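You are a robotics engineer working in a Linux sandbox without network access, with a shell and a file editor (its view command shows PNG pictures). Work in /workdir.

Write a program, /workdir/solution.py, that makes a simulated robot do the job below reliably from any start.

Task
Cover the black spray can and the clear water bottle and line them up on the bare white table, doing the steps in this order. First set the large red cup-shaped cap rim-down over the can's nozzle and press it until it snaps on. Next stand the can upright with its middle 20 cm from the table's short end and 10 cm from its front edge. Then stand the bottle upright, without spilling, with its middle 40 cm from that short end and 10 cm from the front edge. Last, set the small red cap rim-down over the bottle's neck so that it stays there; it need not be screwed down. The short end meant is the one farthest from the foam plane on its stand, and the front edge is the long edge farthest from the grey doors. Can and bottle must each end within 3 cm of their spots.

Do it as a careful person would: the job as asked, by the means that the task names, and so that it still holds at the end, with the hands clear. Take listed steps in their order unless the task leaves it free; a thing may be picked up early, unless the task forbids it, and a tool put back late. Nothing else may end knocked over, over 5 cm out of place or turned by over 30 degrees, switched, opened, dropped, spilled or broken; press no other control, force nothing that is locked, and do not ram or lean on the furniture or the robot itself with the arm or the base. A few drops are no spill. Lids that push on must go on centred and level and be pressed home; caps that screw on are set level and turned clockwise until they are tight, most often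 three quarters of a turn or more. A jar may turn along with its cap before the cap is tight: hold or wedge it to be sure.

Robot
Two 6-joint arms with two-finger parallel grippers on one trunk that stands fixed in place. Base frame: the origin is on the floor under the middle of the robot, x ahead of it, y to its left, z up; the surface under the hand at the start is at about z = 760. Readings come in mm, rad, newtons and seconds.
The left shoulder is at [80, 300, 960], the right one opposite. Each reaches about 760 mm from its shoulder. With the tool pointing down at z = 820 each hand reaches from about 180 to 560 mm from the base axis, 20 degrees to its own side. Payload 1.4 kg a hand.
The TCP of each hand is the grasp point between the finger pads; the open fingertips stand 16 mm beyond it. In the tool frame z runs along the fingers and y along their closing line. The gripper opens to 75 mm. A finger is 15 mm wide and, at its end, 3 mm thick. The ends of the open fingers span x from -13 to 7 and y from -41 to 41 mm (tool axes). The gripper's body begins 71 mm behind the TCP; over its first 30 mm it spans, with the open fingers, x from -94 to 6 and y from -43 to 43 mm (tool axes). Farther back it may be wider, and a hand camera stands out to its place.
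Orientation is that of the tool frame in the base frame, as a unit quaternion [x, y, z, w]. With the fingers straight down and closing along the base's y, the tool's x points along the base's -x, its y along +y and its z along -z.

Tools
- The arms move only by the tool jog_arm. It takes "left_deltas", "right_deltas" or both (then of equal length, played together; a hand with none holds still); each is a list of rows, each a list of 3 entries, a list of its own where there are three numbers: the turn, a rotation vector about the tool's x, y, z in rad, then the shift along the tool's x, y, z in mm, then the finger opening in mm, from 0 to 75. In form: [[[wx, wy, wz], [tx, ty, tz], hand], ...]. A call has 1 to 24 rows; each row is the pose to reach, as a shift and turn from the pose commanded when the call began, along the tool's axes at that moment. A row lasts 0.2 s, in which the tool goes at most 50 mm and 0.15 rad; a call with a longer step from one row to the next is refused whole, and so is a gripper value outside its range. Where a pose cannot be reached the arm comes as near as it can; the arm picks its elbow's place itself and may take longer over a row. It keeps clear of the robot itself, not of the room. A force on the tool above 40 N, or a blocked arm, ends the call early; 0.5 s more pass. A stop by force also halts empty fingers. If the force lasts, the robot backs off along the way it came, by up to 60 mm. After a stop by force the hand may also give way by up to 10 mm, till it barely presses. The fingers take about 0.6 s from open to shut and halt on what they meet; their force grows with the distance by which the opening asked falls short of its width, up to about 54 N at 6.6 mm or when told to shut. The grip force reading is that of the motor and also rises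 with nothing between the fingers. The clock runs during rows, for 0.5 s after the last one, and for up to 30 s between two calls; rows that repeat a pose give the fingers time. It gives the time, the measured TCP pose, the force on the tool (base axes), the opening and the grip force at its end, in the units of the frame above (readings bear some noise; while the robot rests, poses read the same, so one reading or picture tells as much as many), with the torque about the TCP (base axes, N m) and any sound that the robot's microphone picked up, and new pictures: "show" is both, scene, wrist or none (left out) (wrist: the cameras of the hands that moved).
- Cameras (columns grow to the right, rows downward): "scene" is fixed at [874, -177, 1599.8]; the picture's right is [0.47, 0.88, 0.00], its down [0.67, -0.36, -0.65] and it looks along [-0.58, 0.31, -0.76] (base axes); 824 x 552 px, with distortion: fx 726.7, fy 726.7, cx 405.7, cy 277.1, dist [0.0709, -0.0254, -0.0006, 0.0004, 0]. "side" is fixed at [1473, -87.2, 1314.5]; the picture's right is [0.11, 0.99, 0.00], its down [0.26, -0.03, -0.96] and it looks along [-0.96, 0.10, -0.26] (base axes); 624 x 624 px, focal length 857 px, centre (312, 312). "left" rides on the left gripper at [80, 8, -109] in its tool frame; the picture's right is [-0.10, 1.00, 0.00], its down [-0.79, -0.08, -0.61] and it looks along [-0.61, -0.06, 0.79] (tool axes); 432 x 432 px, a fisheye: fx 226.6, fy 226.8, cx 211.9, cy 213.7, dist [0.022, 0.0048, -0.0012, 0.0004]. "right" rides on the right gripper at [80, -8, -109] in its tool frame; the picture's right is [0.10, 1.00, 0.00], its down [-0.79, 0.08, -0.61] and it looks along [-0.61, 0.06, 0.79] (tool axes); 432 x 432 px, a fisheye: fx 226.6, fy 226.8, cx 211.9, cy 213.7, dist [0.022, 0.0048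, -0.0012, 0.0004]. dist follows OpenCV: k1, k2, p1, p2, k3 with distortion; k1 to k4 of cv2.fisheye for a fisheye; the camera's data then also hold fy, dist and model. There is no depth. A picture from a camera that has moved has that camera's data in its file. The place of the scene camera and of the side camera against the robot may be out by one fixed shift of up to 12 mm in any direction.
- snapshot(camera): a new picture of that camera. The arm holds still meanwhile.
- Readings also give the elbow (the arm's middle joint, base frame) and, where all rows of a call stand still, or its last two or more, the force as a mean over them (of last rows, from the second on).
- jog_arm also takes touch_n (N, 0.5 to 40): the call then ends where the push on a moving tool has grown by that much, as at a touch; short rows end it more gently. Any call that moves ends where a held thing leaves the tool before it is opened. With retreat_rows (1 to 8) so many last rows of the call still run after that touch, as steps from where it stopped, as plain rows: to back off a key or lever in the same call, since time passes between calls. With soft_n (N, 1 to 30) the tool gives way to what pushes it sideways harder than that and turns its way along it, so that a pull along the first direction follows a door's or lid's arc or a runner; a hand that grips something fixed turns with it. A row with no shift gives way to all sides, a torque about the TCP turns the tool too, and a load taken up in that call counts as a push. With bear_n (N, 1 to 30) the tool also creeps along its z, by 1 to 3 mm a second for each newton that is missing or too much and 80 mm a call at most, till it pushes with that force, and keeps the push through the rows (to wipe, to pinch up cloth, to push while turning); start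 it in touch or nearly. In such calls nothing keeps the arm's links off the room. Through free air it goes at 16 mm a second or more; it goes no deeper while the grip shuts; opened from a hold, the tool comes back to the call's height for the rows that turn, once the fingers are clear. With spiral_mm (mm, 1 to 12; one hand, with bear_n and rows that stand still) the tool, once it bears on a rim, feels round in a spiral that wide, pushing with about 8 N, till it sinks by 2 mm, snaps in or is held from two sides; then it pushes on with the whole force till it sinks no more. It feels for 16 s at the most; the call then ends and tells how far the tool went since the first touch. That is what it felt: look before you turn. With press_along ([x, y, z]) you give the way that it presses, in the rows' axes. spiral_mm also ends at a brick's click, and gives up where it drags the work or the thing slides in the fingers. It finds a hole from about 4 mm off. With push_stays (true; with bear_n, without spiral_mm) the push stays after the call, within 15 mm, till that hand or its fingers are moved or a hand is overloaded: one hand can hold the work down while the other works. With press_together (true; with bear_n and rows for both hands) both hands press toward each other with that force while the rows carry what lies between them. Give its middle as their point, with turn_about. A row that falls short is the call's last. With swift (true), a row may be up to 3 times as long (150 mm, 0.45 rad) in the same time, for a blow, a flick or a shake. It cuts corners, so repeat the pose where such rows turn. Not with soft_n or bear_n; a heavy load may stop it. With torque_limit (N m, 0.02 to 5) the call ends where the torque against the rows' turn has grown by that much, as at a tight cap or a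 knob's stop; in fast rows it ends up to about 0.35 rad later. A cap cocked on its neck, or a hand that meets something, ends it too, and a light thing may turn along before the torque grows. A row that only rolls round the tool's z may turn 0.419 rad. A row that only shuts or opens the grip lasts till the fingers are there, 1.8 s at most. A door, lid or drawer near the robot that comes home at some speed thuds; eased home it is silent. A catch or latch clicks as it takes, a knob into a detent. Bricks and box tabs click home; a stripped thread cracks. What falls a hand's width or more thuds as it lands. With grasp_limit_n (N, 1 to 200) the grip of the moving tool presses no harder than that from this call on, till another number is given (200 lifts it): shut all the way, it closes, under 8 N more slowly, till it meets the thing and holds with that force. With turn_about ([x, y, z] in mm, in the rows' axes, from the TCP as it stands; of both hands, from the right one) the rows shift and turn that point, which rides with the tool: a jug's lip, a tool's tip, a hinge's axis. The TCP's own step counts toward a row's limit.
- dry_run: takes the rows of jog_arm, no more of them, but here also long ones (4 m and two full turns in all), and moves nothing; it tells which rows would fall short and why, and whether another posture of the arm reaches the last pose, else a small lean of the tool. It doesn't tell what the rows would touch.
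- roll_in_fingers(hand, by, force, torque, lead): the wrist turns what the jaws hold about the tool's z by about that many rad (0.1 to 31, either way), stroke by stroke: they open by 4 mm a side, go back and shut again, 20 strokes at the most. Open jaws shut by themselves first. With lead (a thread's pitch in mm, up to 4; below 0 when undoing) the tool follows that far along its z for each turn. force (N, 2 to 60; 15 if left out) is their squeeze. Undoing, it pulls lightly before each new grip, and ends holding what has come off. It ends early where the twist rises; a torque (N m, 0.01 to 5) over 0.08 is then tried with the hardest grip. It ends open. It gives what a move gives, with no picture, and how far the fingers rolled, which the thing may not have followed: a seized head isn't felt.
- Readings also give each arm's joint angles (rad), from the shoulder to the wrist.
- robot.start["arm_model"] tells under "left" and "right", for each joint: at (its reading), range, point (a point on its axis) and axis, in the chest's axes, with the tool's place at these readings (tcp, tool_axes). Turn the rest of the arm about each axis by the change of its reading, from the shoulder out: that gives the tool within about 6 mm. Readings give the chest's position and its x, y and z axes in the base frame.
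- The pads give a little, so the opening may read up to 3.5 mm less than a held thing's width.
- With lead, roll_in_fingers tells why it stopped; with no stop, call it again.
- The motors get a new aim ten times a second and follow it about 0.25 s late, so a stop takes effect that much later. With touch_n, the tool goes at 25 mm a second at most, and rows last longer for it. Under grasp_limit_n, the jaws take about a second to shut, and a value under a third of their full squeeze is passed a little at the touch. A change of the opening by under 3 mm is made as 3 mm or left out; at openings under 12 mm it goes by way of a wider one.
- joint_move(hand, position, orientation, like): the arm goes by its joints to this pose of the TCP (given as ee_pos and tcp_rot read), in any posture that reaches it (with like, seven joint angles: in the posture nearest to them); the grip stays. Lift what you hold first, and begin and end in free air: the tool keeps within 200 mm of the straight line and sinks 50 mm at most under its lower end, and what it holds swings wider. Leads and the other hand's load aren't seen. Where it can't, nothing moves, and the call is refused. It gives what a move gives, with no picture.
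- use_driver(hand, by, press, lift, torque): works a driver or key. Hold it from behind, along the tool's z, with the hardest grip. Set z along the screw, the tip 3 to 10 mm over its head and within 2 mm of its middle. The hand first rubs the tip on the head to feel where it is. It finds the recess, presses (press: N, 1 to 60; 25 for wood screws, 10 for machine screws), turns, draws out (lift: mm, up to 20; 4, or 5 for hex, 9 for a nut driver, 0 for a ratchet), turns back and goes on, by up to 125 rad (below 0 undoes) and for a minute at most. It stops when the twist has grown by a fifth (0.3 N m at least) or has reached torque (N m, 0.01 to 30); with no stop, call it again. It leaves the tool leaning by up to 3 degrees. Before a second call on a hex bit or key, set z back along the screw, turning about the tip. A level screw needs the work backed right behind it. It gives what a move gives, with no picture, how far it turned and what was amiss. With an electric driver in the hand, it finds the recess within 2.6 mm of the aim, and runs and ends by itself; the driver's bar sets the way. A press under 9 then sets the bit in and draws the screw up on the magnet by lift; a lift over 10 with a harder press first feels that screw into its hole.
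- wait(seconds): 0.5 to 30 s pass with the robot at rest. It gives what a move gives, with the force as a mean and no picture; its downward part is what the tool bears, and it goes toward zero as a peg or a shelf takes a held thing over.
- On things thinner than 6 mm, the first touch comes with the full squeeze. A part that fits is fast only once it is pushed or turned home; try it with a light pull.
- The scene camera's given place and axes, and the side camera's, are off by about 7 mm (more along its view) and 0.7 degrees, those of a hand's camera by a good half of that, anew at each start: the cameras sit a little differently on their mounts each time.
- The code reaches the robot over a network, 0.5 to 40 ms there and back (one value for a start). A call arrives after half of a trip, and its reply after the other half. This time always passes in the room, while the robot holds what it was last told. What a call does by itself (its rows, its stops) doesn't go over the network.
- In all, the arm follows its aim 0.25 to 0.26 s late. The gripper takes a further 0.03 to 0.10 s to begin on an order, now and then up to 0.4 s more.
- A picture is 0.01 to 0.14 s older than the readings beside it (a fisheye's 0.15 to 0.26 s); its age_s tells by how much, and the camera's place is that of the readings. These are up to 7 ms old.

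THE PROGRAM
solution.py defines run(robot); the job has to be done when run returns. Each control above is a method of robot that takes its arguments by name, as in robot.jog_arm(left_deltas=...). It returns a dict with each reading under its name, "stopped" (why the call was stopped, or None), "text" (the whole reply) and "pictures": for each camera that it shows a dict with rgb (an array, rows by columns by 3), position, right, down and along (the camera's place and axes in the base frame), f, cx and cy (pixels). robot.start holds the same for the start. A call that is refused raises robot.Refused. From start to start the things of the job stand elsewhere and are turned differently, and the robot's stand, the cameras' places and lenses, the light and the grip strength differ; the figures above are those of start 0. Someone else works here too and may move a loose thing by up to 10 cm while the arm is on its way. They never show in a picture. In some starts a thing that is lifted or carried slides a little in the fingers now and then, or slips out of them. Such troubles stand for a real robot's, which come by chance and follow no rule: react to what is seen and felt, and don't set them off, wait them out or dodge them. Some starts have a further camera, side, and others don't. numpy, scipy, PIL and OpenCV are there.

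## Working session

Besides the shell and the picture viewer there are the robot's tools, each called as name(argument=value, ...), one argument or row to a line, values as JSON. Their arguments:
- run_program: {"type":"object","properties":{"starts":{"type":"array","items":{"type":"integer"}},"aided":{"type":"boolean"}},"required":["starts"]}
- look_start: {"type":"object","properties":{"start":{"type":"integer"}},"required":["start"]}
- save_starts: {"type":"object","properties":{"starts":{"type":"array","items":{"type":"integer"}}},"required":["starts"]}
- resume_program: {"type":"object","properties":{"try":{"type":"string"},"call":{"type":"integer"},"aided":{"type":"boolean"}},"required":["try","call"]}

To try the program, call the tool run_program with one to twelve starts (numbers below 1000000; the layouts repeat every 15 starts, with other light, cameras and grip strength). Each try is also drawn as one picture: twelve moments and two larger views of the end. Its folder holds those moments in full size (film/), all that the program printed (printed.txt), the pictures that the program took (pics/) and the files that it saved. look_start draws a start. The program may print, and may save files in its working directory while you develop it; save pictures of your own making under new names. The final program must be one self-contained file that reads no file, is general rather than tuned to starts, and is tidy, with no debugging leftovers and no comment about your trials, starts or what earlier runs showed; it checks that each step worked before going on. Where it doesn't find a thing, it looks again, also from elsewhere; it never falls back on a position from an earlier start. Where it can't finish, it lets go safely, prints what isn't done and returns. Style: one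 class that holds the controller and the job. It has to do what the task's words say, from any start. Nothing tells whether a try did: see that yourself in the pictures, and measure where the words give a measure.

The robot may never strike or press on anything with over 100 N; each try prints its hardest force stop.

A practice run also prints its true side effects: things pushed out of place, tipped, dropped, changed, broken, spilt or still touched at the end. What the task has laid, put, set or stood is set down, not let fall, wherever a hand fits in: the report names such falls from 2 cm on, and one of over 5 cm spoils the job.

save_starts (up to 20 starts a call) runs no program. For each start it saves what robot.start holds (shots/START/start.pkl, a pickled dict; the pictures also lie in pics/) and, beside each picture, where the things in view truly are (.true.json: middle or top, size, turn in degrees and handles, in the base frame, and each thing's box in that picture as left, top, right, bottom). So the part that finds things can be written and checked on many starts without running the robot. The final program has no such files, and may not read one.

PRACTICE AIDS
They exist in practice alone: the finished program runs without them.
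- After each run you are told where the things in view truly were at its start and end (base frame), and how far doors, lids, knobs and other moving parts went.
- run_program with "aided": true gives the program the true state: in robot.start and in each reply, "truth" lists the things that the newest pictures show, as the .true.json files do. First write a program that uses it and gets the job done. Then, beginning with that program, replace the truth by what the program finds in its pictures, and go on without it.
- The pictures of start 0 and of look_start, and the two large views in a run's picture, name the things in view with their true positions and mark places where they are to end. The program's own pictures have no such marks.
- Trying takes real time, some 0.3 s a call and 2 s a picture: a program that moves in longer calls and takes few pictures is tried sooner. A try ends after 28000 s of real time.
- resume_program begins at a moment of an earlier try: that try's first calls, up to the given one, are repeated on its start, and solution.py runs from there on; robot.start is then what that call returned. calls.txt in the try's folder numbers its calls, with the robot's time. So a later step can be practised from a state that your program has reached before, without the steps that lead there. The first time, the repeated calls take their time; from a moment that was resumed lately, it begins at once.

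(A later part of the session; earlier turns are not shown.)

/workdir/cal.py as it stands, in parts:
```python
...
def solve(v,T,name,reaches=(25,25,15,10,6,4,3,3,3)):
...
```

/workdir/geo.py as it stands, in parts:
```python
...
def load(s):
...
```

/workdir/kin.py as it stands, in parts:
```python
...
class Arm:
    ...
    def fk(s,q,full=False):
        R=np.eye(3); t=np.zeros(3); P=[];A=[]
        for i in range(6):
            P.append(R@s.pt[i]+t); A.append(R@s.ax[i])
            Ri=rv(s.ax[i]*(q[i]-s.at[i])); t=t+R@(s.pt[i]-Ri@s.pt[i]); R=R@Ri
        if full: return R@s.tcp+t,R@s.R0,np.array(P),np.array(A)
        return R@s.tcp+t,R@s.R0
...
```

```bash
cd /workdir; cat > armfit2.py <<'E'
from cal import *
import kin
np.set_printoptions(precision=2,suppress=True,linewidth=190)
O=[o for o in pickle.load(open('cal.pkl','rb')) if o.name in('left','right') and o.q>.75]
def sk(v): return np.array([[0,-v[2],v[1]],[v[2],0,-v[0]],[-v[1],v[0],0]])
G={}
for o in O:
    h=o.name; a=kin.Arm(o.model[h]); q=np.array(o.r[h+'_joint angles'])[[0,1,3,4,5,6]]
    p,R,P,A=a.fk(q,True); c=o.v.pos0
    J=np.vstack([np.cross(A,c-P).T,A.T])
    com=[(1.4,(P[1]+P[2])/2,2),(1.0,(P[2]+P[3])/2,3),(.45,P[4],4),(.4,P[5],5),(.65,p+R@[-30,0,-100],6)]
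    tau=np.array([sum(m*A[j]@np.cross(x-P[j],[0,0,-9.81e-3]) for m,x,k in com if k>j) for j in range(6)])
    y=np.r_[o.v.pos-c,Rot.from_matrix(o.v.R@o.v.R0.T).as_rotvec()]
    M=np.block([[R,np.zeros((3,3))],[np.zeros((3,3)),R]])
    F=np.array(o.r[h+'_ft_force']);Mo=np.array(o.r[h+'_wrist_torque']); tm=np.cross(A,p-P)@F/1000+A@Mo
    G.setdefault((o.run,h),[]).append(NS(J=J,tau=tau,y=y,M=M,A=o.A,q=q,p=p,c=c,R=R,tm=tm,P=P,Ax=A))
def fit(design,prior,show=False):
    res=[];xs=[]
    for k,g in G.items():
        Hs=[design(e) for e in g]; Ws=[np.linalg.inv(np.linalg.inv(e.A)*.3+np.diag([.3**2]*3+[.001**2]*3)) for e in g]
        A=sum(H.T@W@H for H,W in zip(Hs,Ws))+np.diag(1/np.array(prior)**2); x=np.linalg.solve(A,sum(H.T@W@e.y for H,W,e in zip(Hs,Ws,g)))
        r=np.array([e.y-H@x for H,e in zip(Hs,g)]); res.append(r); xs.append(x)
        if show: print(k[0][9:],k[1],x*np.where(np.array(prior)<.5,57.3,1))
    r=np.vstack(res); print('res',1.48*np.median(np.abs(r),0)*([1]*3+[57.3]*3)); xs=np.array(xs); s=np.where(np.array(prior)<.5,57.3,1)
    print(' mean',xs.mean(0)*s,'\n std',xs.std(0)*s)
for k,g in G.items():
    t=np.array([np.r_[e.y[:3]+np.cross(e.y[3:],e.p-e.c),57.3*e.R.T@e.y[3:]] for e in g]); print(k[0][9:],k[1],len(g),t.mean(0),t.std(0))
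mp=[3]*3+[.02]*3
fit(lambda e:e.M,[10]*3+[.1]*3)
fit(lambda e:np.c_[e.M,e.J],mp+[.03]*6)
fit(lambda e:np.c_[e.M,e.J,(e.J*e.tau)[:,1:]],mp+[.03]*6+[.005,.005,.02,.02,.02],True)
fit(lambda e:np.c_[e.M,e.J,(e.J*e.tau)[:,1:],(e.J*np.tanh(e.tau/.05))[:,3:]],mp+[.03]*6+[.005,.005,.02,.02,.02]+[.01]*3)
fit(lambda e:np.c_[e.M,e.J,(e.J*e.tau)[:,1:],e.J*(e.q-[0,0,2,.5,1.57,0])],mp+[.03]*6+[.005,.005,.02,.02,.02]+[.02]*6)
fit(lambda e:np.c_[e.M,e.J,(e.J*e.tau)[:,1:],np.eye(6)],mp+[.03]*6+[.005,.005,.02,.02,.02]+[3]*3+[.01]*3)
E
python armfit2.py
```

```text
start0 right 23 [-7.39 -1.57  6.51  0.52 -2.16  0.24] [2.15 2.81 1.   0.61 0.26 0.45]
start0 left 22 [-3.43 -0.4   2.71 -0.02 -0.85 -0.11] [1.54 1.59 1.25 0.26 0.27 0.25]
start16 right 23 [-7.89 -3.53  3.16  0.33  0.21 -0.1 ] [1.48 3.01 3.37 0.55 0.62 0.21]
start16 left 21 [-1.23  3.68 -6.54 -1.25  2.83 -2.74] [4.27 3.23 5.27 0.8  1.21 0.87]
start20 right 23 [-4.01 -6.   -3.22 -1.98  2.16  5.17] [2.32 2.79 2.39 0.62 0.48 0.57]
start20 left 23 [-6.86 -1.93  4.87  1.49 -0.67  1.15] [2.24 2.02 2.3  0.41 0.64 0.35]
start24 right 22 [-7.06 -3.31 -8.    0.55  2.98  0.41] [2.27 5.32 5.71 1.11 0.64 1.  ]
start24 left 21 [ 1.94 -1.84 -6.6   1.07  1.21 -4.52] [4.25 2.48 4.64 0.43 1.14 0.41]
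start27 right 23 [-8.82 -4.73  4.26 -0.28  0.08 -0.31] [2.39 2.13 2.41 0.2  0.19 0.13]
start27 left 23 [-0.98  1.12  2.68 -0.95  1.06  3.01] [1.38 1.15 1.42 0.42 0.23 0.41]
start3 right 23 [-5.88  0.09  6.52  1.97 -1.44 -4.68] [1.85 1.99 1.35 0.44 0.58 0.27]
start3 left 23 [-9.15  5.95  0.41 -0.1   1.72 -0.62] [1.63 3.41 3.8  0.41 0.19 0.52]
start4 right 23 [-14.37   3.69  12.32  -0.27  -3.97  -5.64] [4.48 3.69 2.7  1.11 0.68 0.96]
start4 left 22 [-0.27  4.77 -6.55 -1.01  3.2  -0.91] [3.03 2.92 2.69 0.8  0.5  0.77]
start8 right 23 [-4.   -3.2  -0.36 -0.02 -0.14  2.32] [2.04 1.46 1.52 0.31 0.23 0.33]
start8 left 23 [ 1.73  0.6   0.89  0.59  0.91 -2.3 ] [1.6  2.33 2.53 0.25 0.4  0.43]
res [2.39 2.03 1.92 0.55 0.41 0.3 ]
 mean [ 2.1  -0.44 -5.25  0.01  0.54 -0.6 ] 
 std [2.99 2.45 4.11 1.02 1.78 2.79]
res [2.   1.8  1.97 0.22 0.25 0.22]
 mean [ 1.18 -0.49 -5.07 -0.08 -0.14 -0.09 -0.2   0.49 -0.42  0.73 -0.05  0.16] 
 std [4.95 1.66 5.17 0.48 0.31 1.01 0.55 0.55 0.54 1.82 1.06 1.63]
start0 right [ 6.75  1.8  -7.5   0.42 -0.4  -0.43  0.12 -1.4   0.71 -1.87 -0.15  0.92  0.09 -0.01  0.24  1.1  -0.12]
start0 left [ 3.35 -1.54 -3.3   0.17 -0.48  0.33 -0.14 -0.2  -0.16 -0.42  0.08  0.41  0.07 -0.04  0.43 -0.36 -1.98]
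start16 right [ 5.36 -1.23 -5.47  0.19 -0.07  0.09  0.27  0.04 -2.06  0.64  0.3   0.05 -0.01  0.24  0.39 -0.95 -0.61]
start16 left [-2.93 -3.37  2.64  0.12  0.03 -0.73 -0.5   0.77 -1.5   2.1   1.57  1.02  0.    0.09  0.96 -0.83 -1.  ]
start20 right [-0.49 -2.71 -4.34 -0.75  0.27  1.99 -0.9   0.72 -1.65  1.73 -1.68  2.55  0.03  0.12  0.6   0.49  0.25]
start20 left [ 1.01 -2.45 -7.89 -0.12 -0.15  0.84 -0.8  -0.4   0.06 -0.67 -2.28 -0.83  0.03  0.01  0.23 -0.29 -0.85]
start24 right [ 7.9   2.38  1.32 -0.83  0.23  0.4   0.38  1.98 -2.93  2.98  2.03  0.08 -0.11  0.16  0.48 -0.75  0.13]
start24 left [-4.61 -0.73  4.65  0.47  0.01 -1.06 -0.91  1.01 -2.    0.73 -0.96  2.53  0.02  0.22  0.58  0.08 -1.84]
start27 right [ 5.42  1.39 -9.03 -0.73  0.12 -0.51 -0.31 -0.14 -1.54 -0.01  0.15 -0.05  0.06  0.2   0.24  0.29 -0.59]
start27 left [-2.55 -0.96 -2.59 -0.62 -0.2   0.64  0.24  0.81 -2.08  1.51  0.37 -2.09 -0.04  0.24 -0.08 -1.13 -2.37]
start3 right [ 2.61  2.58 -6.96  0.9  -0.39 -1.63  0.83 -1.02  0.59 -1.    1.39 -2.42  0.08 -0.04  0.1   1.15 -0.5 ]
start3 left [ 1.52 -1.28 -5.88 -0.14  0.1   0.08 -0.24 -0.43  0.14  1.15  0.08  0.26  0.05 -0.05  0.85  1.18  0.04]
start4 right [  5.55   1.14 -15.96   0.43  -0.25  -2.16   0.27  -2.02   2.26  -3.57  -0.79  -3.68   0.1   -0.06  -0.49   1.02  -0.99]
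start4 left [-3.08 -1.36  2.52 -0.12 -0.19  0.3  -0.58  1.6  -2.62  2.82  0.58  0.97 -0.03  0.11  1.18  1.75  2.24]
start8 right [ 2.23  0.11 -3.15 -0.03 -0.58  0.44 -0.41 -0.28 -0.25  0.09 -0.33  1.63  0.08 -0.02  0.66  0.12 -2.09]
start8 left [-5.13  1.09  1.86 -0.07 -0.22 -1.1  -0.37  0.13 -0.65  1.19 -0.75  0.74  0.02 -0.    0.65  0.7   0.79]
res [1.71 1.64 1.76 0.21 0.27 0.21]
 mean [ 1.43 -0.32 -3.69 -0.04 -0.13 -0.16 -0.19  0.07 -0.86  0.46 -0.02  0.13  0.03  0.07  0.44  0.22 -0.59] 
 std [4.05 1.8  5.22 0.48 0.24 1.   0.49 1.02 1.37 1.67 1.1  1.65 0.05 0.11 0.4  0.85 1.15]
res [1.64 1.64 1.78 0.19 0.27 0.2 ]
 mean [ 1.32 -0.32 -3.59 -0.04 -0.16 -0.17 -0.19  0.04 -0.81  0.24 -0.02  0.13  0.03  0.07  0.44 -0.85 -0.03  0.23  0.15 -0.13] 
 std [4.06 1.81 5.19 0.48 0.25 1.   0.48 1.03 1.37 1.32 1.1  1.64 0.06 0.11 0.38 1.21 0.05 0.62 0.15 0.23]
res [1.56 1.53 1.69 0.21 0.26 0.24]
 mean [ 1.52 -0.14 -3.76 -0.01 -0.1  -0.17 -0.14  0.16 -1.13  0.35 -0.04  0.17  0.02  0.12  0.47  0.29 -1.08 -0.18  0.29  0.18  0.2  -0.05 -0.12] 
 std [3.9  1.71 5.2  0.49 0.24 1.03 0.5  1.54 1.73 1.93 1.11 1.63 0.19 0.21 0.37 1.36 0.98 0.54 1.68 0.23 0.28 0.52 0.18]
res [0.94 1.04 1.02 0.08 0.14 0.16]
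 mean [ 1.05 -0.58 -3.39 -0.04  0.13 -0.05 -0.09 -0.02 -0.53  1.   -0.3   0.5   0.03  0.04  0.31  0.77 -0.09  1.59  0.21 -0.35 -0.05 -0.84  0.13] 
 std [4.   1.54 3.75 0.36 0.21 0.75 0.43 0.47 0.66 2.01 1.26 2.03 0.02 0.07 0.25 0.54 0.73 8.16 3.41 2.64 0.18 0.22 0.23]
```

```bash
cd /workdir && ls && cat kin.py && cat base.py
```

```text
armfit.py
armfit2.py
base.py
cal.pkl
cal.py
exp.py
geo.py
kin.py
pics
runs
shapefit.py
sheet.py
shots
solution.py
start0
v
vis.py
import numpy as np
from scipy.spatial.transform import Rotation as Rot
def rv(v): return Rot.from_rotvec(v).as_matrix()
class Arm:
    def __init__(s,m,chest=(0,0,960)):
        k=[0,1,3,4,5,6]
        s.at=np.array(m['at'])[k]; s.rng=np.array(m['range'])[k]
        s.pt=np.array(m['point'])[k]+chest; s.ax=np.array(m['axis'])[k]; s.ax/=np.linalg.norm(s.ax,axis=1)[:,None]
        s.tcp=np.array(m['tcp'])+chest
        s.R0=Rot.from_matrix(np.array(m['tool_axes']).T).as_matrix()
    def fk(s,q,full=False):
        R=np.eye(3); t=np.zeros(3); P=[];A=[]
        for i in range(6):
            P.append(R@s.pt[i]+t); A.append(R@s.ax[i])
            Ri=rv(s.ax[i]*(q[i]-s.at[i])); t=t+R@(s.pt[i]-Ri@s.pt[i]); R=R@Ri
        if full: return R@s.tcp+t,R@s.R0,np.array(P),np.array(A)
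        return R@s.tcp+t,R@s.R0
    def ik(s,p,R,q=None):
        q=np.array(s.at if q is None else q,float)
        for it in range(60):
            pp,RR,P,A=s.fk(q,True)
            e=np.r_[p-pp,200*Rot.from_matrix(R@RR.T).as_rotvec()]
            if np.linalg.norm(e)<.05: break
            J=np.vstack([np.cross(A,pp-P).T,200*A.T])
            dq=np.linalg.solve(J.T@J+100*np.eye(6),J.T@e)
            q=np.clip(q+dq*min(1,.4/np.abs(dq).max()),s.rng[:,0],s.rng[:,1])
        return q,np.linalg.norm(e)
def tool(yaw,pitch):
    return rv([0,0,yaw])@rv([0,-pitch,0])@np.diag([-1.,1,-1])
import pickle
class B:
    def __init__(s,robot):
        s.robot=robot; s.last=robot.start; s.log=[('start',None,robot.start)]
        s.cmd={h:s.pose(h) for h in('left','right')}; s.grip={h:s.last[h+'_grip_width'] for h in s.cmd}
        if 'arm_model' in robot.start: s.arm={h:Arm(robot.start['arm_model'][h]) for h in s.cmd}
    def pose(s,h): return np.array(s.last[h+'_ee_pos']),Rot.from_quat(s.last[h+'_tcp_rot']).as_matrix()
    def call(s,name,tag=None,**k):
        r=getattr(s.robot,name)(**k); s.log.append((name,tag,dict(r,cmd=dict(s.cmd))))
        if 'left_ee_pos' in r: s.last=r
        if r.get('stopped'):
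            print('STOPPED',name,r['stopped'])
            for h in s.cmd:
                if h+'_deltas' in k: s.cmd[h]=s.pose(h)
        return r
    def move(s,h,p=None,R=None,grip=None,step=40,hold=0,tag=None,**k):
        p0,R0=s.cmd[h]; p=p0 if p is None else np.array(p,float); R=R0 if R is None else R
        if grip is not None: s.grip[h]=grip
        w=Rot.from_matrix(R0.T@R).as_rotvec(); t=R0.T@(p-p0)
        n=int(max(1,np.ceil(np.linalg.norm(t)/step),np.ceil(np.linalg.norm(w)/.12)))
        if n+hold>24:
            s.move(h,(p+p0)/2,R0@rv(w/2),step=step); return s.move(h,p,R,step=step,hold=hold,tag=tag,**k)
        rows=[[list(w*min(i,n)/n),list(t*min(i,n)/n),s.grip[h]] for i in range(1,n+1+hold)]
        s.cmd[h]=(p,R)
        return s.call('jog_arm',tag,**{h+'_deltas':rows},**k)
    def jm(s,h,p,R):
        s.cmd[h]=(np.array(p,float),R)
        return s.call('joint_move',hand=h,position=list(map(float,p)),orientation=list(Rot.from_matrix(R).as_quat()))
    def rep(s,h,tag=''):
        r=s.last;p,R=s.pose(h)
        print(tag,r['t'],'pos',p,'err',np.round(p-s.cmd[h][0],1),np.round(np.degrees(Rot.from_matrix(R@s.cmd[h][1].T).as_rotvec()),1),'F',r[h+'_ft_force'],'w',r[h+'_grip_width'],r[h+'_finger_force'],{k:v for k,v in r.items() if not k.startswith(('stop','left_','right_','chest','left joints','right joints')) and k not in('t','text','pictures','truth') and v})
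    def snap(s,c,tag=None): return s.call('snapshot',tag,camera=c)
    def truth(s):
        o={}
        for n,t,r in s.log:
            for t in r.get('truth') or []:
                n=t['name']
                if n=='lid': n='big' if t['size'][0]>50 else 'small'
                o[n]=t
        return o
    def save(s): pickle.dump(s.log,open('log.pkl','wb'))
D=np.radians
def aim(h,p): return np.arctan2(p[1]-(300 if h=='left' else -300),p[0]-60)
def servo(b,h,p,R,n=4,tol=1.2,**k):
    p=np.array(p,float)
    b.move(h,p,R,**k)
    for i in range(n):
        e=p-b.pose(h)[0]
        if np.linalg.norm(e)<tol: break
        b.move(h,b.cmd[h][0]+.8*e,R)
def tr(b,*names):
    T=b.truth()
    print('   truth',[(n,T[n]['centre'],T[n]['tilt'],T[n]['foot_top_z']) for n in names])
    return np.array(T[names[0]]['centre'])
K=np.array([80,80,80,10,10,10.])
def qof(b,h): return np.array(b.last[h+'_joint angles'])[[0,1,3,4,5,6]]
def loaded(b,h,p,R,F):
    a=b.arm[h]; q,e=a.ik(p,R,qof(b,h)); pp,RR,P,A=a.fk(q,True)
    return a.fk(q+np.cross(A,pp-P)@F/1000/K)
```

```bash
cd /workdir && cat vis.py && cat cal.py && cat armfit2.py && cat geo.py sheet.py
```

```text
import cv2
import numpy as np
from types import SimpleNamespace as NS
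from scipy.spatial.transform import Rotation as Rot
UP=np.array([0,0,1.])
def rv(v): return cv2.Rodrigues(np.asarray(v,float))[0]
def unit(v): return v/(np.linalg.norm(v,axis=-1,keepdims=True)+1e-12)
def make_view(pic):
    rgb=pic['rgb'].astype(np.float32)
    lum=rgb.mean(2); sat=rgb.max(2)-rgb.min(2)
    ok=(rgb.max(2)<250)&(sat<.35*lum)
    ok&=lum>=np.percentile(lum[ok],60)
    white=np.median(rgb[ok],axis=0); rgb=rgb*(white.mean()/white)
    r,g,b=rgb[...,0],rgb[...,1],rgb[...,2]
    R=Rot.from_matrix(np.array([pic['right'],pic['down'],pic['along']]).T).as_matrix()
    return NS(pos=np.array(pic['position'],float),R=R,f=np.array([pic['f'],pic.get('fy',pic['f'])]),c=np.array([pic['cx'],pic['cy']]),
        dist=pic.get('dist'),fisheye=pic.get('model')=='fisheye',size=np.array(lum.shape[::-1]),
        ch=dict(red=r-1.6*g+.6*b,teal=(g+b)/2-r,lum=rgb.mean(2)),rgb=pic['rgb'])
def project(v,X):
    c=(X-v.pos)@v.R; x,y,z=c[...,0],c[...,1],c[...,2]; k=v.dist
    if v.fisheye:
        r=np.hypot(x,y)+1e-9; t=np.arctan2(r,z); t2=t*t
        s=t*(1+t2*(k[0]+t2*(k[1]+t2*(k[2]+t2*k[3]))))/r
        a,b,ok=x*s,y*s,t<1.03
    else:
        a,b=x/np.maximum(z,1),y/np.maximum(z,1); r2=a*a+b*b; ok=(z>1)&(r2<1.2)
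        if k is not None:
            g=1+r2*(k[0]+r2*(k[1]+r2*k[4]))
            a,b=a*g+2*k[2]*a*b+k[3]*(r2+2*a*a),b*g+k[2]*(r2+2*b*b)+2*k[3]*a*b
    uv=np.stack([a,b],-1)*v.f+v.c
    return uv,ok&(uv>2).all(-1)&(uv<v.size-3).all(-1)
def sample(img,uv):
    m=uv.reshape(-1,uv.shape[-2],2).astype(np.float32)
    return cv2.remap(img,m,None,cv2.INTER_LINEAR,borderMode=cv2.BORDER_REPLICATE).reshape(uv.shape[:-1])
# (kind, channel, radius, z0, z1 / sign, rounding)
SHAPES=dict(
 big=[('top','red',31.45,50.9,4.5),('bottom','red',31.45,0,.5),('side','red',31.45,2,46)],
 small=[('top','red',16.15,21.3,1.4),('bottom','red',16.15,0,.5),('side','red',16.15,1,20)],
 can=[('upper','red',31,144.3,0),('side','red',31,133,143),('lower','dark',32.1,4.1,0),('side','dark',32.1,5,14)],
 bottle=[('upper','red',16.75,223.3,.5),('lower','red',16.75,218.3,.5),('side','red',16.75,219.3,222.3),('upper','teal',37.9,139.2,0),('side','teal',37.9,128,137),('lower','dark',38.2,22.6,0),('side','dark',38.2,24,31)])
def outline(parts,pos,axis,eye,px):
    d=eye-pos; h=d@axis; e1=unit(d-h*axis); e2=np.cross(axis,e1); dist=d@e1
    X,N,ids=[],[],[]
    for i,(kind,ch,r,a,b) in enumerate(parts):
        lim=np.arccos(min(r/max(dist,1),1)); scale=px/np.linalg.norm(d-a*axis)
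        if kind=='side':
            n=int(np.clip((b-a)*scale*dist/np.linalg.norm(d-a*axis)/2.5,1,20)); z=a+(b-a)*(np.arange(n)+.5)/n
            for s in(1,-1):
                rad=np.cos(lim)*e1+s*np.sin(lim)*e2
                X.append(pos+r*rad+z[:,None]*axis); N.append(np.tile(rad,(n,1))); ids+=[i]*n
            continue
        s=1 if kind in('top','upper') else -1
        far=kind in('top','bottom') and s*(h-a)>0
        mid,half=(np.pi,np.pi-lim) if far else (0,lim)
        n=int(np.clip(2*half*r*scale/3,5,40)); phi=mid+half*((np.arange(n)+.5)*2/n-1)*(1 if kind in('top','bottom') else .88)
        rad=np.cos(phi)[:,None]*e1+np.sin(phi)[:,None]*e2
        P=pos+(r-b)*rad+(a-s*b)*axis
        n3=unit(np.cross(P-eye,np.cross(axis,rad))); n3*=np.sign(n3@axis*s)[:,None]
        X.append(P+b*n3); N.append(n3); ids+=[i]*n
    return np.vstack(X),np.vstack(N),np.array(ids)
def lin(v,X,N):
    """pixel place, pixel normal and pixel shift along it per mm"""
    uv,ok=project(v,X)
    T=np.cross(N,unit(X-v.pos)); t=unit(project(v,X+.1*T)[0]-uv); n=np.stack([t[:,1],-t[:,0]],1)
    k=((project(v,X+.1*N)[0]-uv)*n).sum(1)/.1
    return uv,n*np.sign(k)[:,None],np.abs(k)[:,None]*N,ok
def edges(v,uv,n,chs,reach):
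    s=np.arange(-reach-3,reach+3.01,.5); t=np.stack([n[:,1],-n[:,0]],1)
    d=np.zeros(len(uv)); good=np.zeros(len(uv),bool)
    for ch in set(chs):
        m=chs==ch
        pts=uv[m,None]+s[None,:,None]*n[m,None]
        def prof(c): return sum(sample(v.ch[c],pts+k*t[m,None]) for k in(-1,0,1))/3
        lum=prof('lum'); p={'dark':-lum,'lum':lum}.get(ch); p=prof(ch) if p is None else p
        drop=p[:,:-4]+p[:,1:-3]-p[:,3:-1]-p[:,4:]
        drop=drop[:,4:-4]/2; ss=s[6:-6]
        j=np.argmax(drop*(1-.3*(ss/reach)**2),1); i=np.arange(len(j))
        for _ in range(2):
            j=np.clip(j,1,len(ss)-2); j=j+np.argmax(np.stack([drop[i,j-1],drop[i,j],drop[i,j+1]]),0)-1
        inner=(j>0)&(j<len(ss)-1); j=np.clip(j,1,len(ss)-2)
        a,b,c=drop[i,j-1],drop[i,j],drop[i,j+1]
        d[m]=ss[j]+.25*np.clip((a-c)/np.minimum(a-2*b+c,-1e-6),-1,1)
        pin,pout,lin_,lout=p[i,j+3],p[i,j+10],lum[i,j+3],lum[i,j+10]
        if ch=='red': g=(pin>.2*lin_+4)&(pout<.55*pin)
        elif ch=='teal': g=(pin>.15*lin_+4)&(pout<.7*pin)
        elif ch=='dark': g=lin_<.72*lout
        else: g=lout<.72*lin_
        good[m]=g&inner&(b>4)
    return d,good
from vis import *
import pickle,glob,sys
import kin
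def truthof(L):
    o={}
    for n,t,r in L:
        for t in r.get('truth') or []:
            n={'spray can':'can','water bottle':'bottle'}.get(t['name'],t['name'])
            if n=='lid': n='big' if t['size'][0]>50 else 'small'
            o.setdefault(n,np.array(t.get('centre',t.get('top'))))
    o['corner']=o['tablet'][:2]+[189-565,15+913]
    return o
TAB=dict(dx=0,dy=0,rho=10,yaw=0)
def table(corner,eye):
    x0,y0=corner+[TAB['dx'],TAB['dy']]; rho=TAB['rho']
    a=np.arange(70,900,12.); b=np.arange(70,800,12.)
    P=np.vstack([np.c_[a*0+x0+rho,y0-a,a*0+760-rho],np.c_[x0+b,b*0+y0-rho,b*0+760-rho]])
    ids=np.r_[a*0,b*0+1].astype(int); T=np.array([[0,1,0],[1,0,0.]])[ids]; out=np.array([[-1,0,0],[0,1,0.]])[ids]
    N=unit(np.cross(P-eye,T)); N*=np.sign((N*out).sum(1))[:,None]
    return P+rho*N,N,ids
def hidden(X,eye,T,me):
    h=np.zeros(len(X),bool)
    for n,r,z in(('can',34,930),('bottle',39,950),('big',34,812),('small',18,783)):
        if n==me: continue
        d=X-eye; u=np.clip(((T[n][:2]-eye[:2])@d[:,:2].T)/(d[:,:2]**2).sum(1),0,1)
        c=eye+u[:,None]*d; e=np.hypot(*(c[:,:2]-T[n][:2]).T)
        h|=(e<r+2)&(c[:,2]-np.abs(d[:,2])/np.hypot(*d[:,:2].T)*np.sqrt(np.maximum((r+2)**2-e*e,0))<z)
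    return h
def fingermask(uv,name):
    u=uv[:,0] if name=='left' else 432-uv[:,0]; w=uv[:,1]
    if name not in('left','right'): return np.zeros(len(uv),bool)
    return ((w>280)&(u>60)&(u<380))|((u<175)&(u>150-(w-178)*.85)&(w>178))|((u>260)&(u<290+(w-170)*.9)&(w>170))
def feats(v,T,name,reach,use=('can','bottle','big','small','table')):
    o=[]
    for k in use:
        if k=='table': X,N,ids=table(T['corner'],v.pos); chs=np.array(['lum']*len(X))
        else:
            X,N,ids=outline(SHAPES[k],np.r_[T[k][:2],760],UP,v.pos,v.f[0]); chs=np.array([p[1] for p in SHAPES[k]])[ids]
        uv,n,g,ok=lin(v,X,N); ok&=~hidden(X,v.pos,T,k)&~fingermask(uv,name)
        if ok.sum()<3: continue
        X,N,ids,chs,uv,n,g=(a[ok] for a in(X,N,ids,chs,uv,n,g))
        d,good=edges(v,uv,n,chs,reach)
        o.append(NS(k=k,X=X,N=N,ids=ids,uv=uv,n=n,g=g,d=d,good=good))
    return o
def solve(v,T,name,reaches=(25,25,15,10,6,4,3,3,3)):
    for reach in reaches:
        F=feats(v,T,name,reach)
        if not F: return None
        H=np.vstack([-np.c_[f.g,np.cross(f.X-v.pos,f.g)][f.good] for f in F]); d=np.concatenate([f.d[f.good] for f in F])
        w0=np.concatenate([np.full(f.good.sum(),.3 if f.k=='table' and reach<5 else 1) for f in F])
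        x=np.zeros(6)
        for it in range(8):
            w=w0/(1+((d-H@x)/(reach*(.6 if it<3 else .2)))**2)
            A=(H*w[:,None]).T@H+np.diag([.01]*3+[100]*3)*(reach/3)**2; x=np.linalg.solve(A,(H*w[:,None]).T@d)
        v.pos=v.pos+x[:3]; v.R=rv(x[3:])@v.R
    F=feats(v,T,name,3)
    return F,A
def draw(v,F,z=2):
    im=cv2.resize(v.rgb,None,fx=z,fy=z,interpolation=cv2.INTER_CUBIC)
    for f in F:
        for uv,n,d,g in zip(f.uv,f.n,f.d,f.good):
            p=((uv+.5)*z-.5).round().astype(int); cv2.circle(im,tuple(p),1,(0,255,0) if g and abs(d)<1 else (255,255,0) if g else (255,0,255),-1)
    return im
if __name__=='__main__':
    out=[]
    for run in sorted(glob.glob('runs/010_*')):
        L=pickle.load(open(run+'/log.pkl','rb')); T=truthof(L); last=None
        for n,tag,r in L:
            if 'left_ee_pos' in r: last=r
            for name,pic in (r.get('pictures') or {}).items():
                v=make_view(pic); v.pos0,v.R0=v.pos,v.R
                s=solve(v,T,name)
                if s is None: continue
                F,A=s; q=np.mean(np.concatenate([f.good&(np.abs(f.d)<1.2) for f in F if f.k!='table'] or [[0]]))
                out.append(NS(run=run,name=name,tag=tag,v=v,F=F,A=A,q=q,T=T,model=L[0][2]['arm_model'],r={k:x for k,x in last.items() if k not in('pictures','text','truth')}))
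    pickle.dump(out,open('cal.pkl','wb'))
    print(len(out),np.percentile([o.q for o in out],[5,10,25,50,75,90]))
from cal import *
import kin
np.set_printoptions(precision=2,suppress=True,linewidth=190)
O=[o for o in pickle.load(open('cal.pkl','rb')) if o.name in('left','right') and o.q>.75]
def sk(v): return np.array([[0,-v[2],v[1]],[v[2],0,-v[0]],[-v[1],v[0],0]])
G={}
for o in O:
    h=o.name; a=kin.Arm(o.model[h]); q=np.array(o.r[h+'_joint angles'])[[0,1,3,4,5,6]]
    p,R,P,A=a.fk(q,True); c=o.v.pos0
    J=np.vstack([np.cross(A,c-P).T,A.T])
    com=[(1.4,(P[1]+P[2])/2,2),(1.0,(P[2]+P[3])/2,3),(.45,P[4],4),(.4,P[5],5),(.65,p+R@[-30,0,-100],6)]
    tau=np.array([sum(m*A[j]@np.cross(x-P[j],[0,0,-9.81e-3]) for m,x,k in com if k>j) for j in range(6)])
    y=np.r_[o.v.pos-c,Rot.from_matrix(o.v.R@o.v.R0.T).as_rotvec()]
    M=np.block([[R,np.zeros((3,3))],[np.zeros((3,3)),R]])
    F=np.array(o.r[h+'_ft_force']);Mo=np.array(o.r[h+'_wrist_torque']); tm=np.cross(A,p-P)@F/1000+A@Mo
    G.setdefault((o.run,h),[]).append(NS(J=J,tau=tau,y=y,M=M,A=o.A,q=q,p=p,c=c,R=R,tm=tm,P=P,Ax=A))
def fit(design,prior,show=False):
    res=[];xs=[]
    for k,g in G.items():
        Hs=[design(e) for e in g]; Ws=[np.linalg.inv(np.linalg.inv(e.A)*.3+np.diag([.3**2]*3+[.001**2]*3)) for e in g]
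        A=sum(H.T@W@H for H,W in zip(Hs,Ws))+np.diag(1/np.array(prior)**2); x=np.linalg.solve(A,sum(H.T@W@e.y for H,W,e in zip(Hs,Ws,g)))
        r=np.array([e.y-H@x for H,e in zip(Hs,g)]); res.append(r); xs.append(x)
        if show: print(k[0][9:],k[1],x*np.where(np.array(prior)<.5,57.3,1))
    r=np.vstack(res); print('res',1.48*np.median(np.abs(r),0)*([1]*3+[57.3]*3)); xs=np.array(xs); s=np.where(np.array(prior)<.5,57.3,1)
    print(' mean',xs.mean(0)*s,'\n std',xs.std(0)*s)
for k,g in G.items():
    t=np.array([np.r_[e.y[:3]+np.cross(e.y[3:],e.p-e.c),57.3*e.R.T@e.y[3:]] for e in g]); print(k[0][9:],k[1],len(g),t.mean(0),t.std(0))
mp=[3]*3+[.02]*3
fit(lambda e:e.M,[10]*3+[.1]*3)
fit(lambda e:np.c_[e.M,e.J],mp+[.03]*6)
fit(lambda e:np.c_[e.M,e.J,(e.J*e.tau)[:,1:]],mp+[.03]*6+[.005,.005,.02,.02,.02],True)
fit(lambda e:np.c_[e.M,e.J,(e.J*e.tau)[:,1:],(e.J*np.tanh(e.tau/.05))[:,3:]],mp+[.03]*6+[.005,.005,.02,.02,.02]+[.01]*3)
fit(lambda e:np.c_[e.M,e.J,(e.J*e.tau)[:,1:],e.J*(e.q-[0,0,2,.5,1.57,0])],mp+[.03]*6+[.005,.005,.02,.02,.02]+[.02]*6)
fit(lambda e:np.c_[e.M,e.J,(e.J*e.tau)[:,1:],np.eye(6)],mp+[.03]*6+[.005,.005,.02,.02,.02]+[3]*3+[.01]*3)
import numpy as np, cv2, pickle, json, glob
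def load(s):
    d=pickle.load(open(f'/workdir/shots/{s}/start.pkl','rb'))
    th={}
    for f in glob.glob(f'/workdir/shots/{s}/pics/*.true.json'):
        for t in json.load(open(f))['things']:
            n=t['name']
            if n=='lid': n='big' if t['size'][0]>50 else 'small'
            th[n]=t
    return d,th
def proj(p,X):
    X=np.asarray(X,float)
    R=np.array([p['right'],p['down'],p['along']])
    c=(X-np.array(p['position']))@R.T
    x,y,z=c[...,0],c[...,1],c[...,2]
    k=p.get('dist'); fy=p.get('fy',p['f'])
    if p.get('model')=='fisheye':
        r=np.hypot(x,y)+1e-12; t=np.arctan2(r,z); t2=t*t
        td=t*(1+t2*(k[0]+t2*(k[1]+t2*(k[2]+t2*k[3]))))
        a,b=x/r*td,y/r*td
    else:
        a,b=x/z,y/z
        if k is not None:
            r2=a*a+b*b; g=1+r2*(k[0]+r2*(k[1]+r2*k[4]))
            a,b=a*g+2*k[2]*a*b+k[3]*(r2+2*a*a), b*g+k[2]*(r2+2*b*b)+2*k[3]*a*b
    return np.stack([p['f']*a+p['cx'],fy*b+p['cy']],-1)
def ortho(p,x0,x1,y0,y1,res=2,z=760):
    xs=np.arange(x1,x0,-res); ys=np.arange(y1,y0,-res)
    X=np.stack(list(np.meshgrid(xs,ys,indexing='ij'))+[np.full((len(xs),len(ys)),z)],-1)
    uv=proj(p,X).astype(np.float32)
    return cv2.remap(p['rgb'],uv[...,0],uv[...,1],cv2.INTER_LINEAR)
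import sys,pickle,numpy as np,cv2
from PIL import Image
def pics(run,cams=('left','right')):
    L=pickle.load(open(f'{run}/log.pkl','rb')); o=[]
    for i,(n,t,r) in enumerate(L):
        for c,p in (r.get('pictures') or {}).items():
            if c in cams: o.append((i,t,c,p,r))
    return o
def grid(ims,cols,out,size=None):
    if size: ims=[cv2.resize(i,size,interpolation=cv2.INTER_AREA if size[0]<i.shape[1] else cv2.INTER_CUBIC) for i in ims]
    h=max(i.shape[0] for i in ims); w=max(i.shape[1] for i in ims)
    W=np.zeros((h*((len(ims)+cols-1)//cols),w*cols,3),np.uint8)
    for k,i in enumerate(ims): W[k//cols*h:k//cols*h+i.shape[0],k%cols*w:k%cols*w+i.shape[1]]=i
    Image.fromarray(W).save(out)
def lab(im,t):
    im=np.ascontiguousarray(im).copy(); cv2.putText(im,str(t),(3,14),0,.5,(255,255,0),1); return im
```

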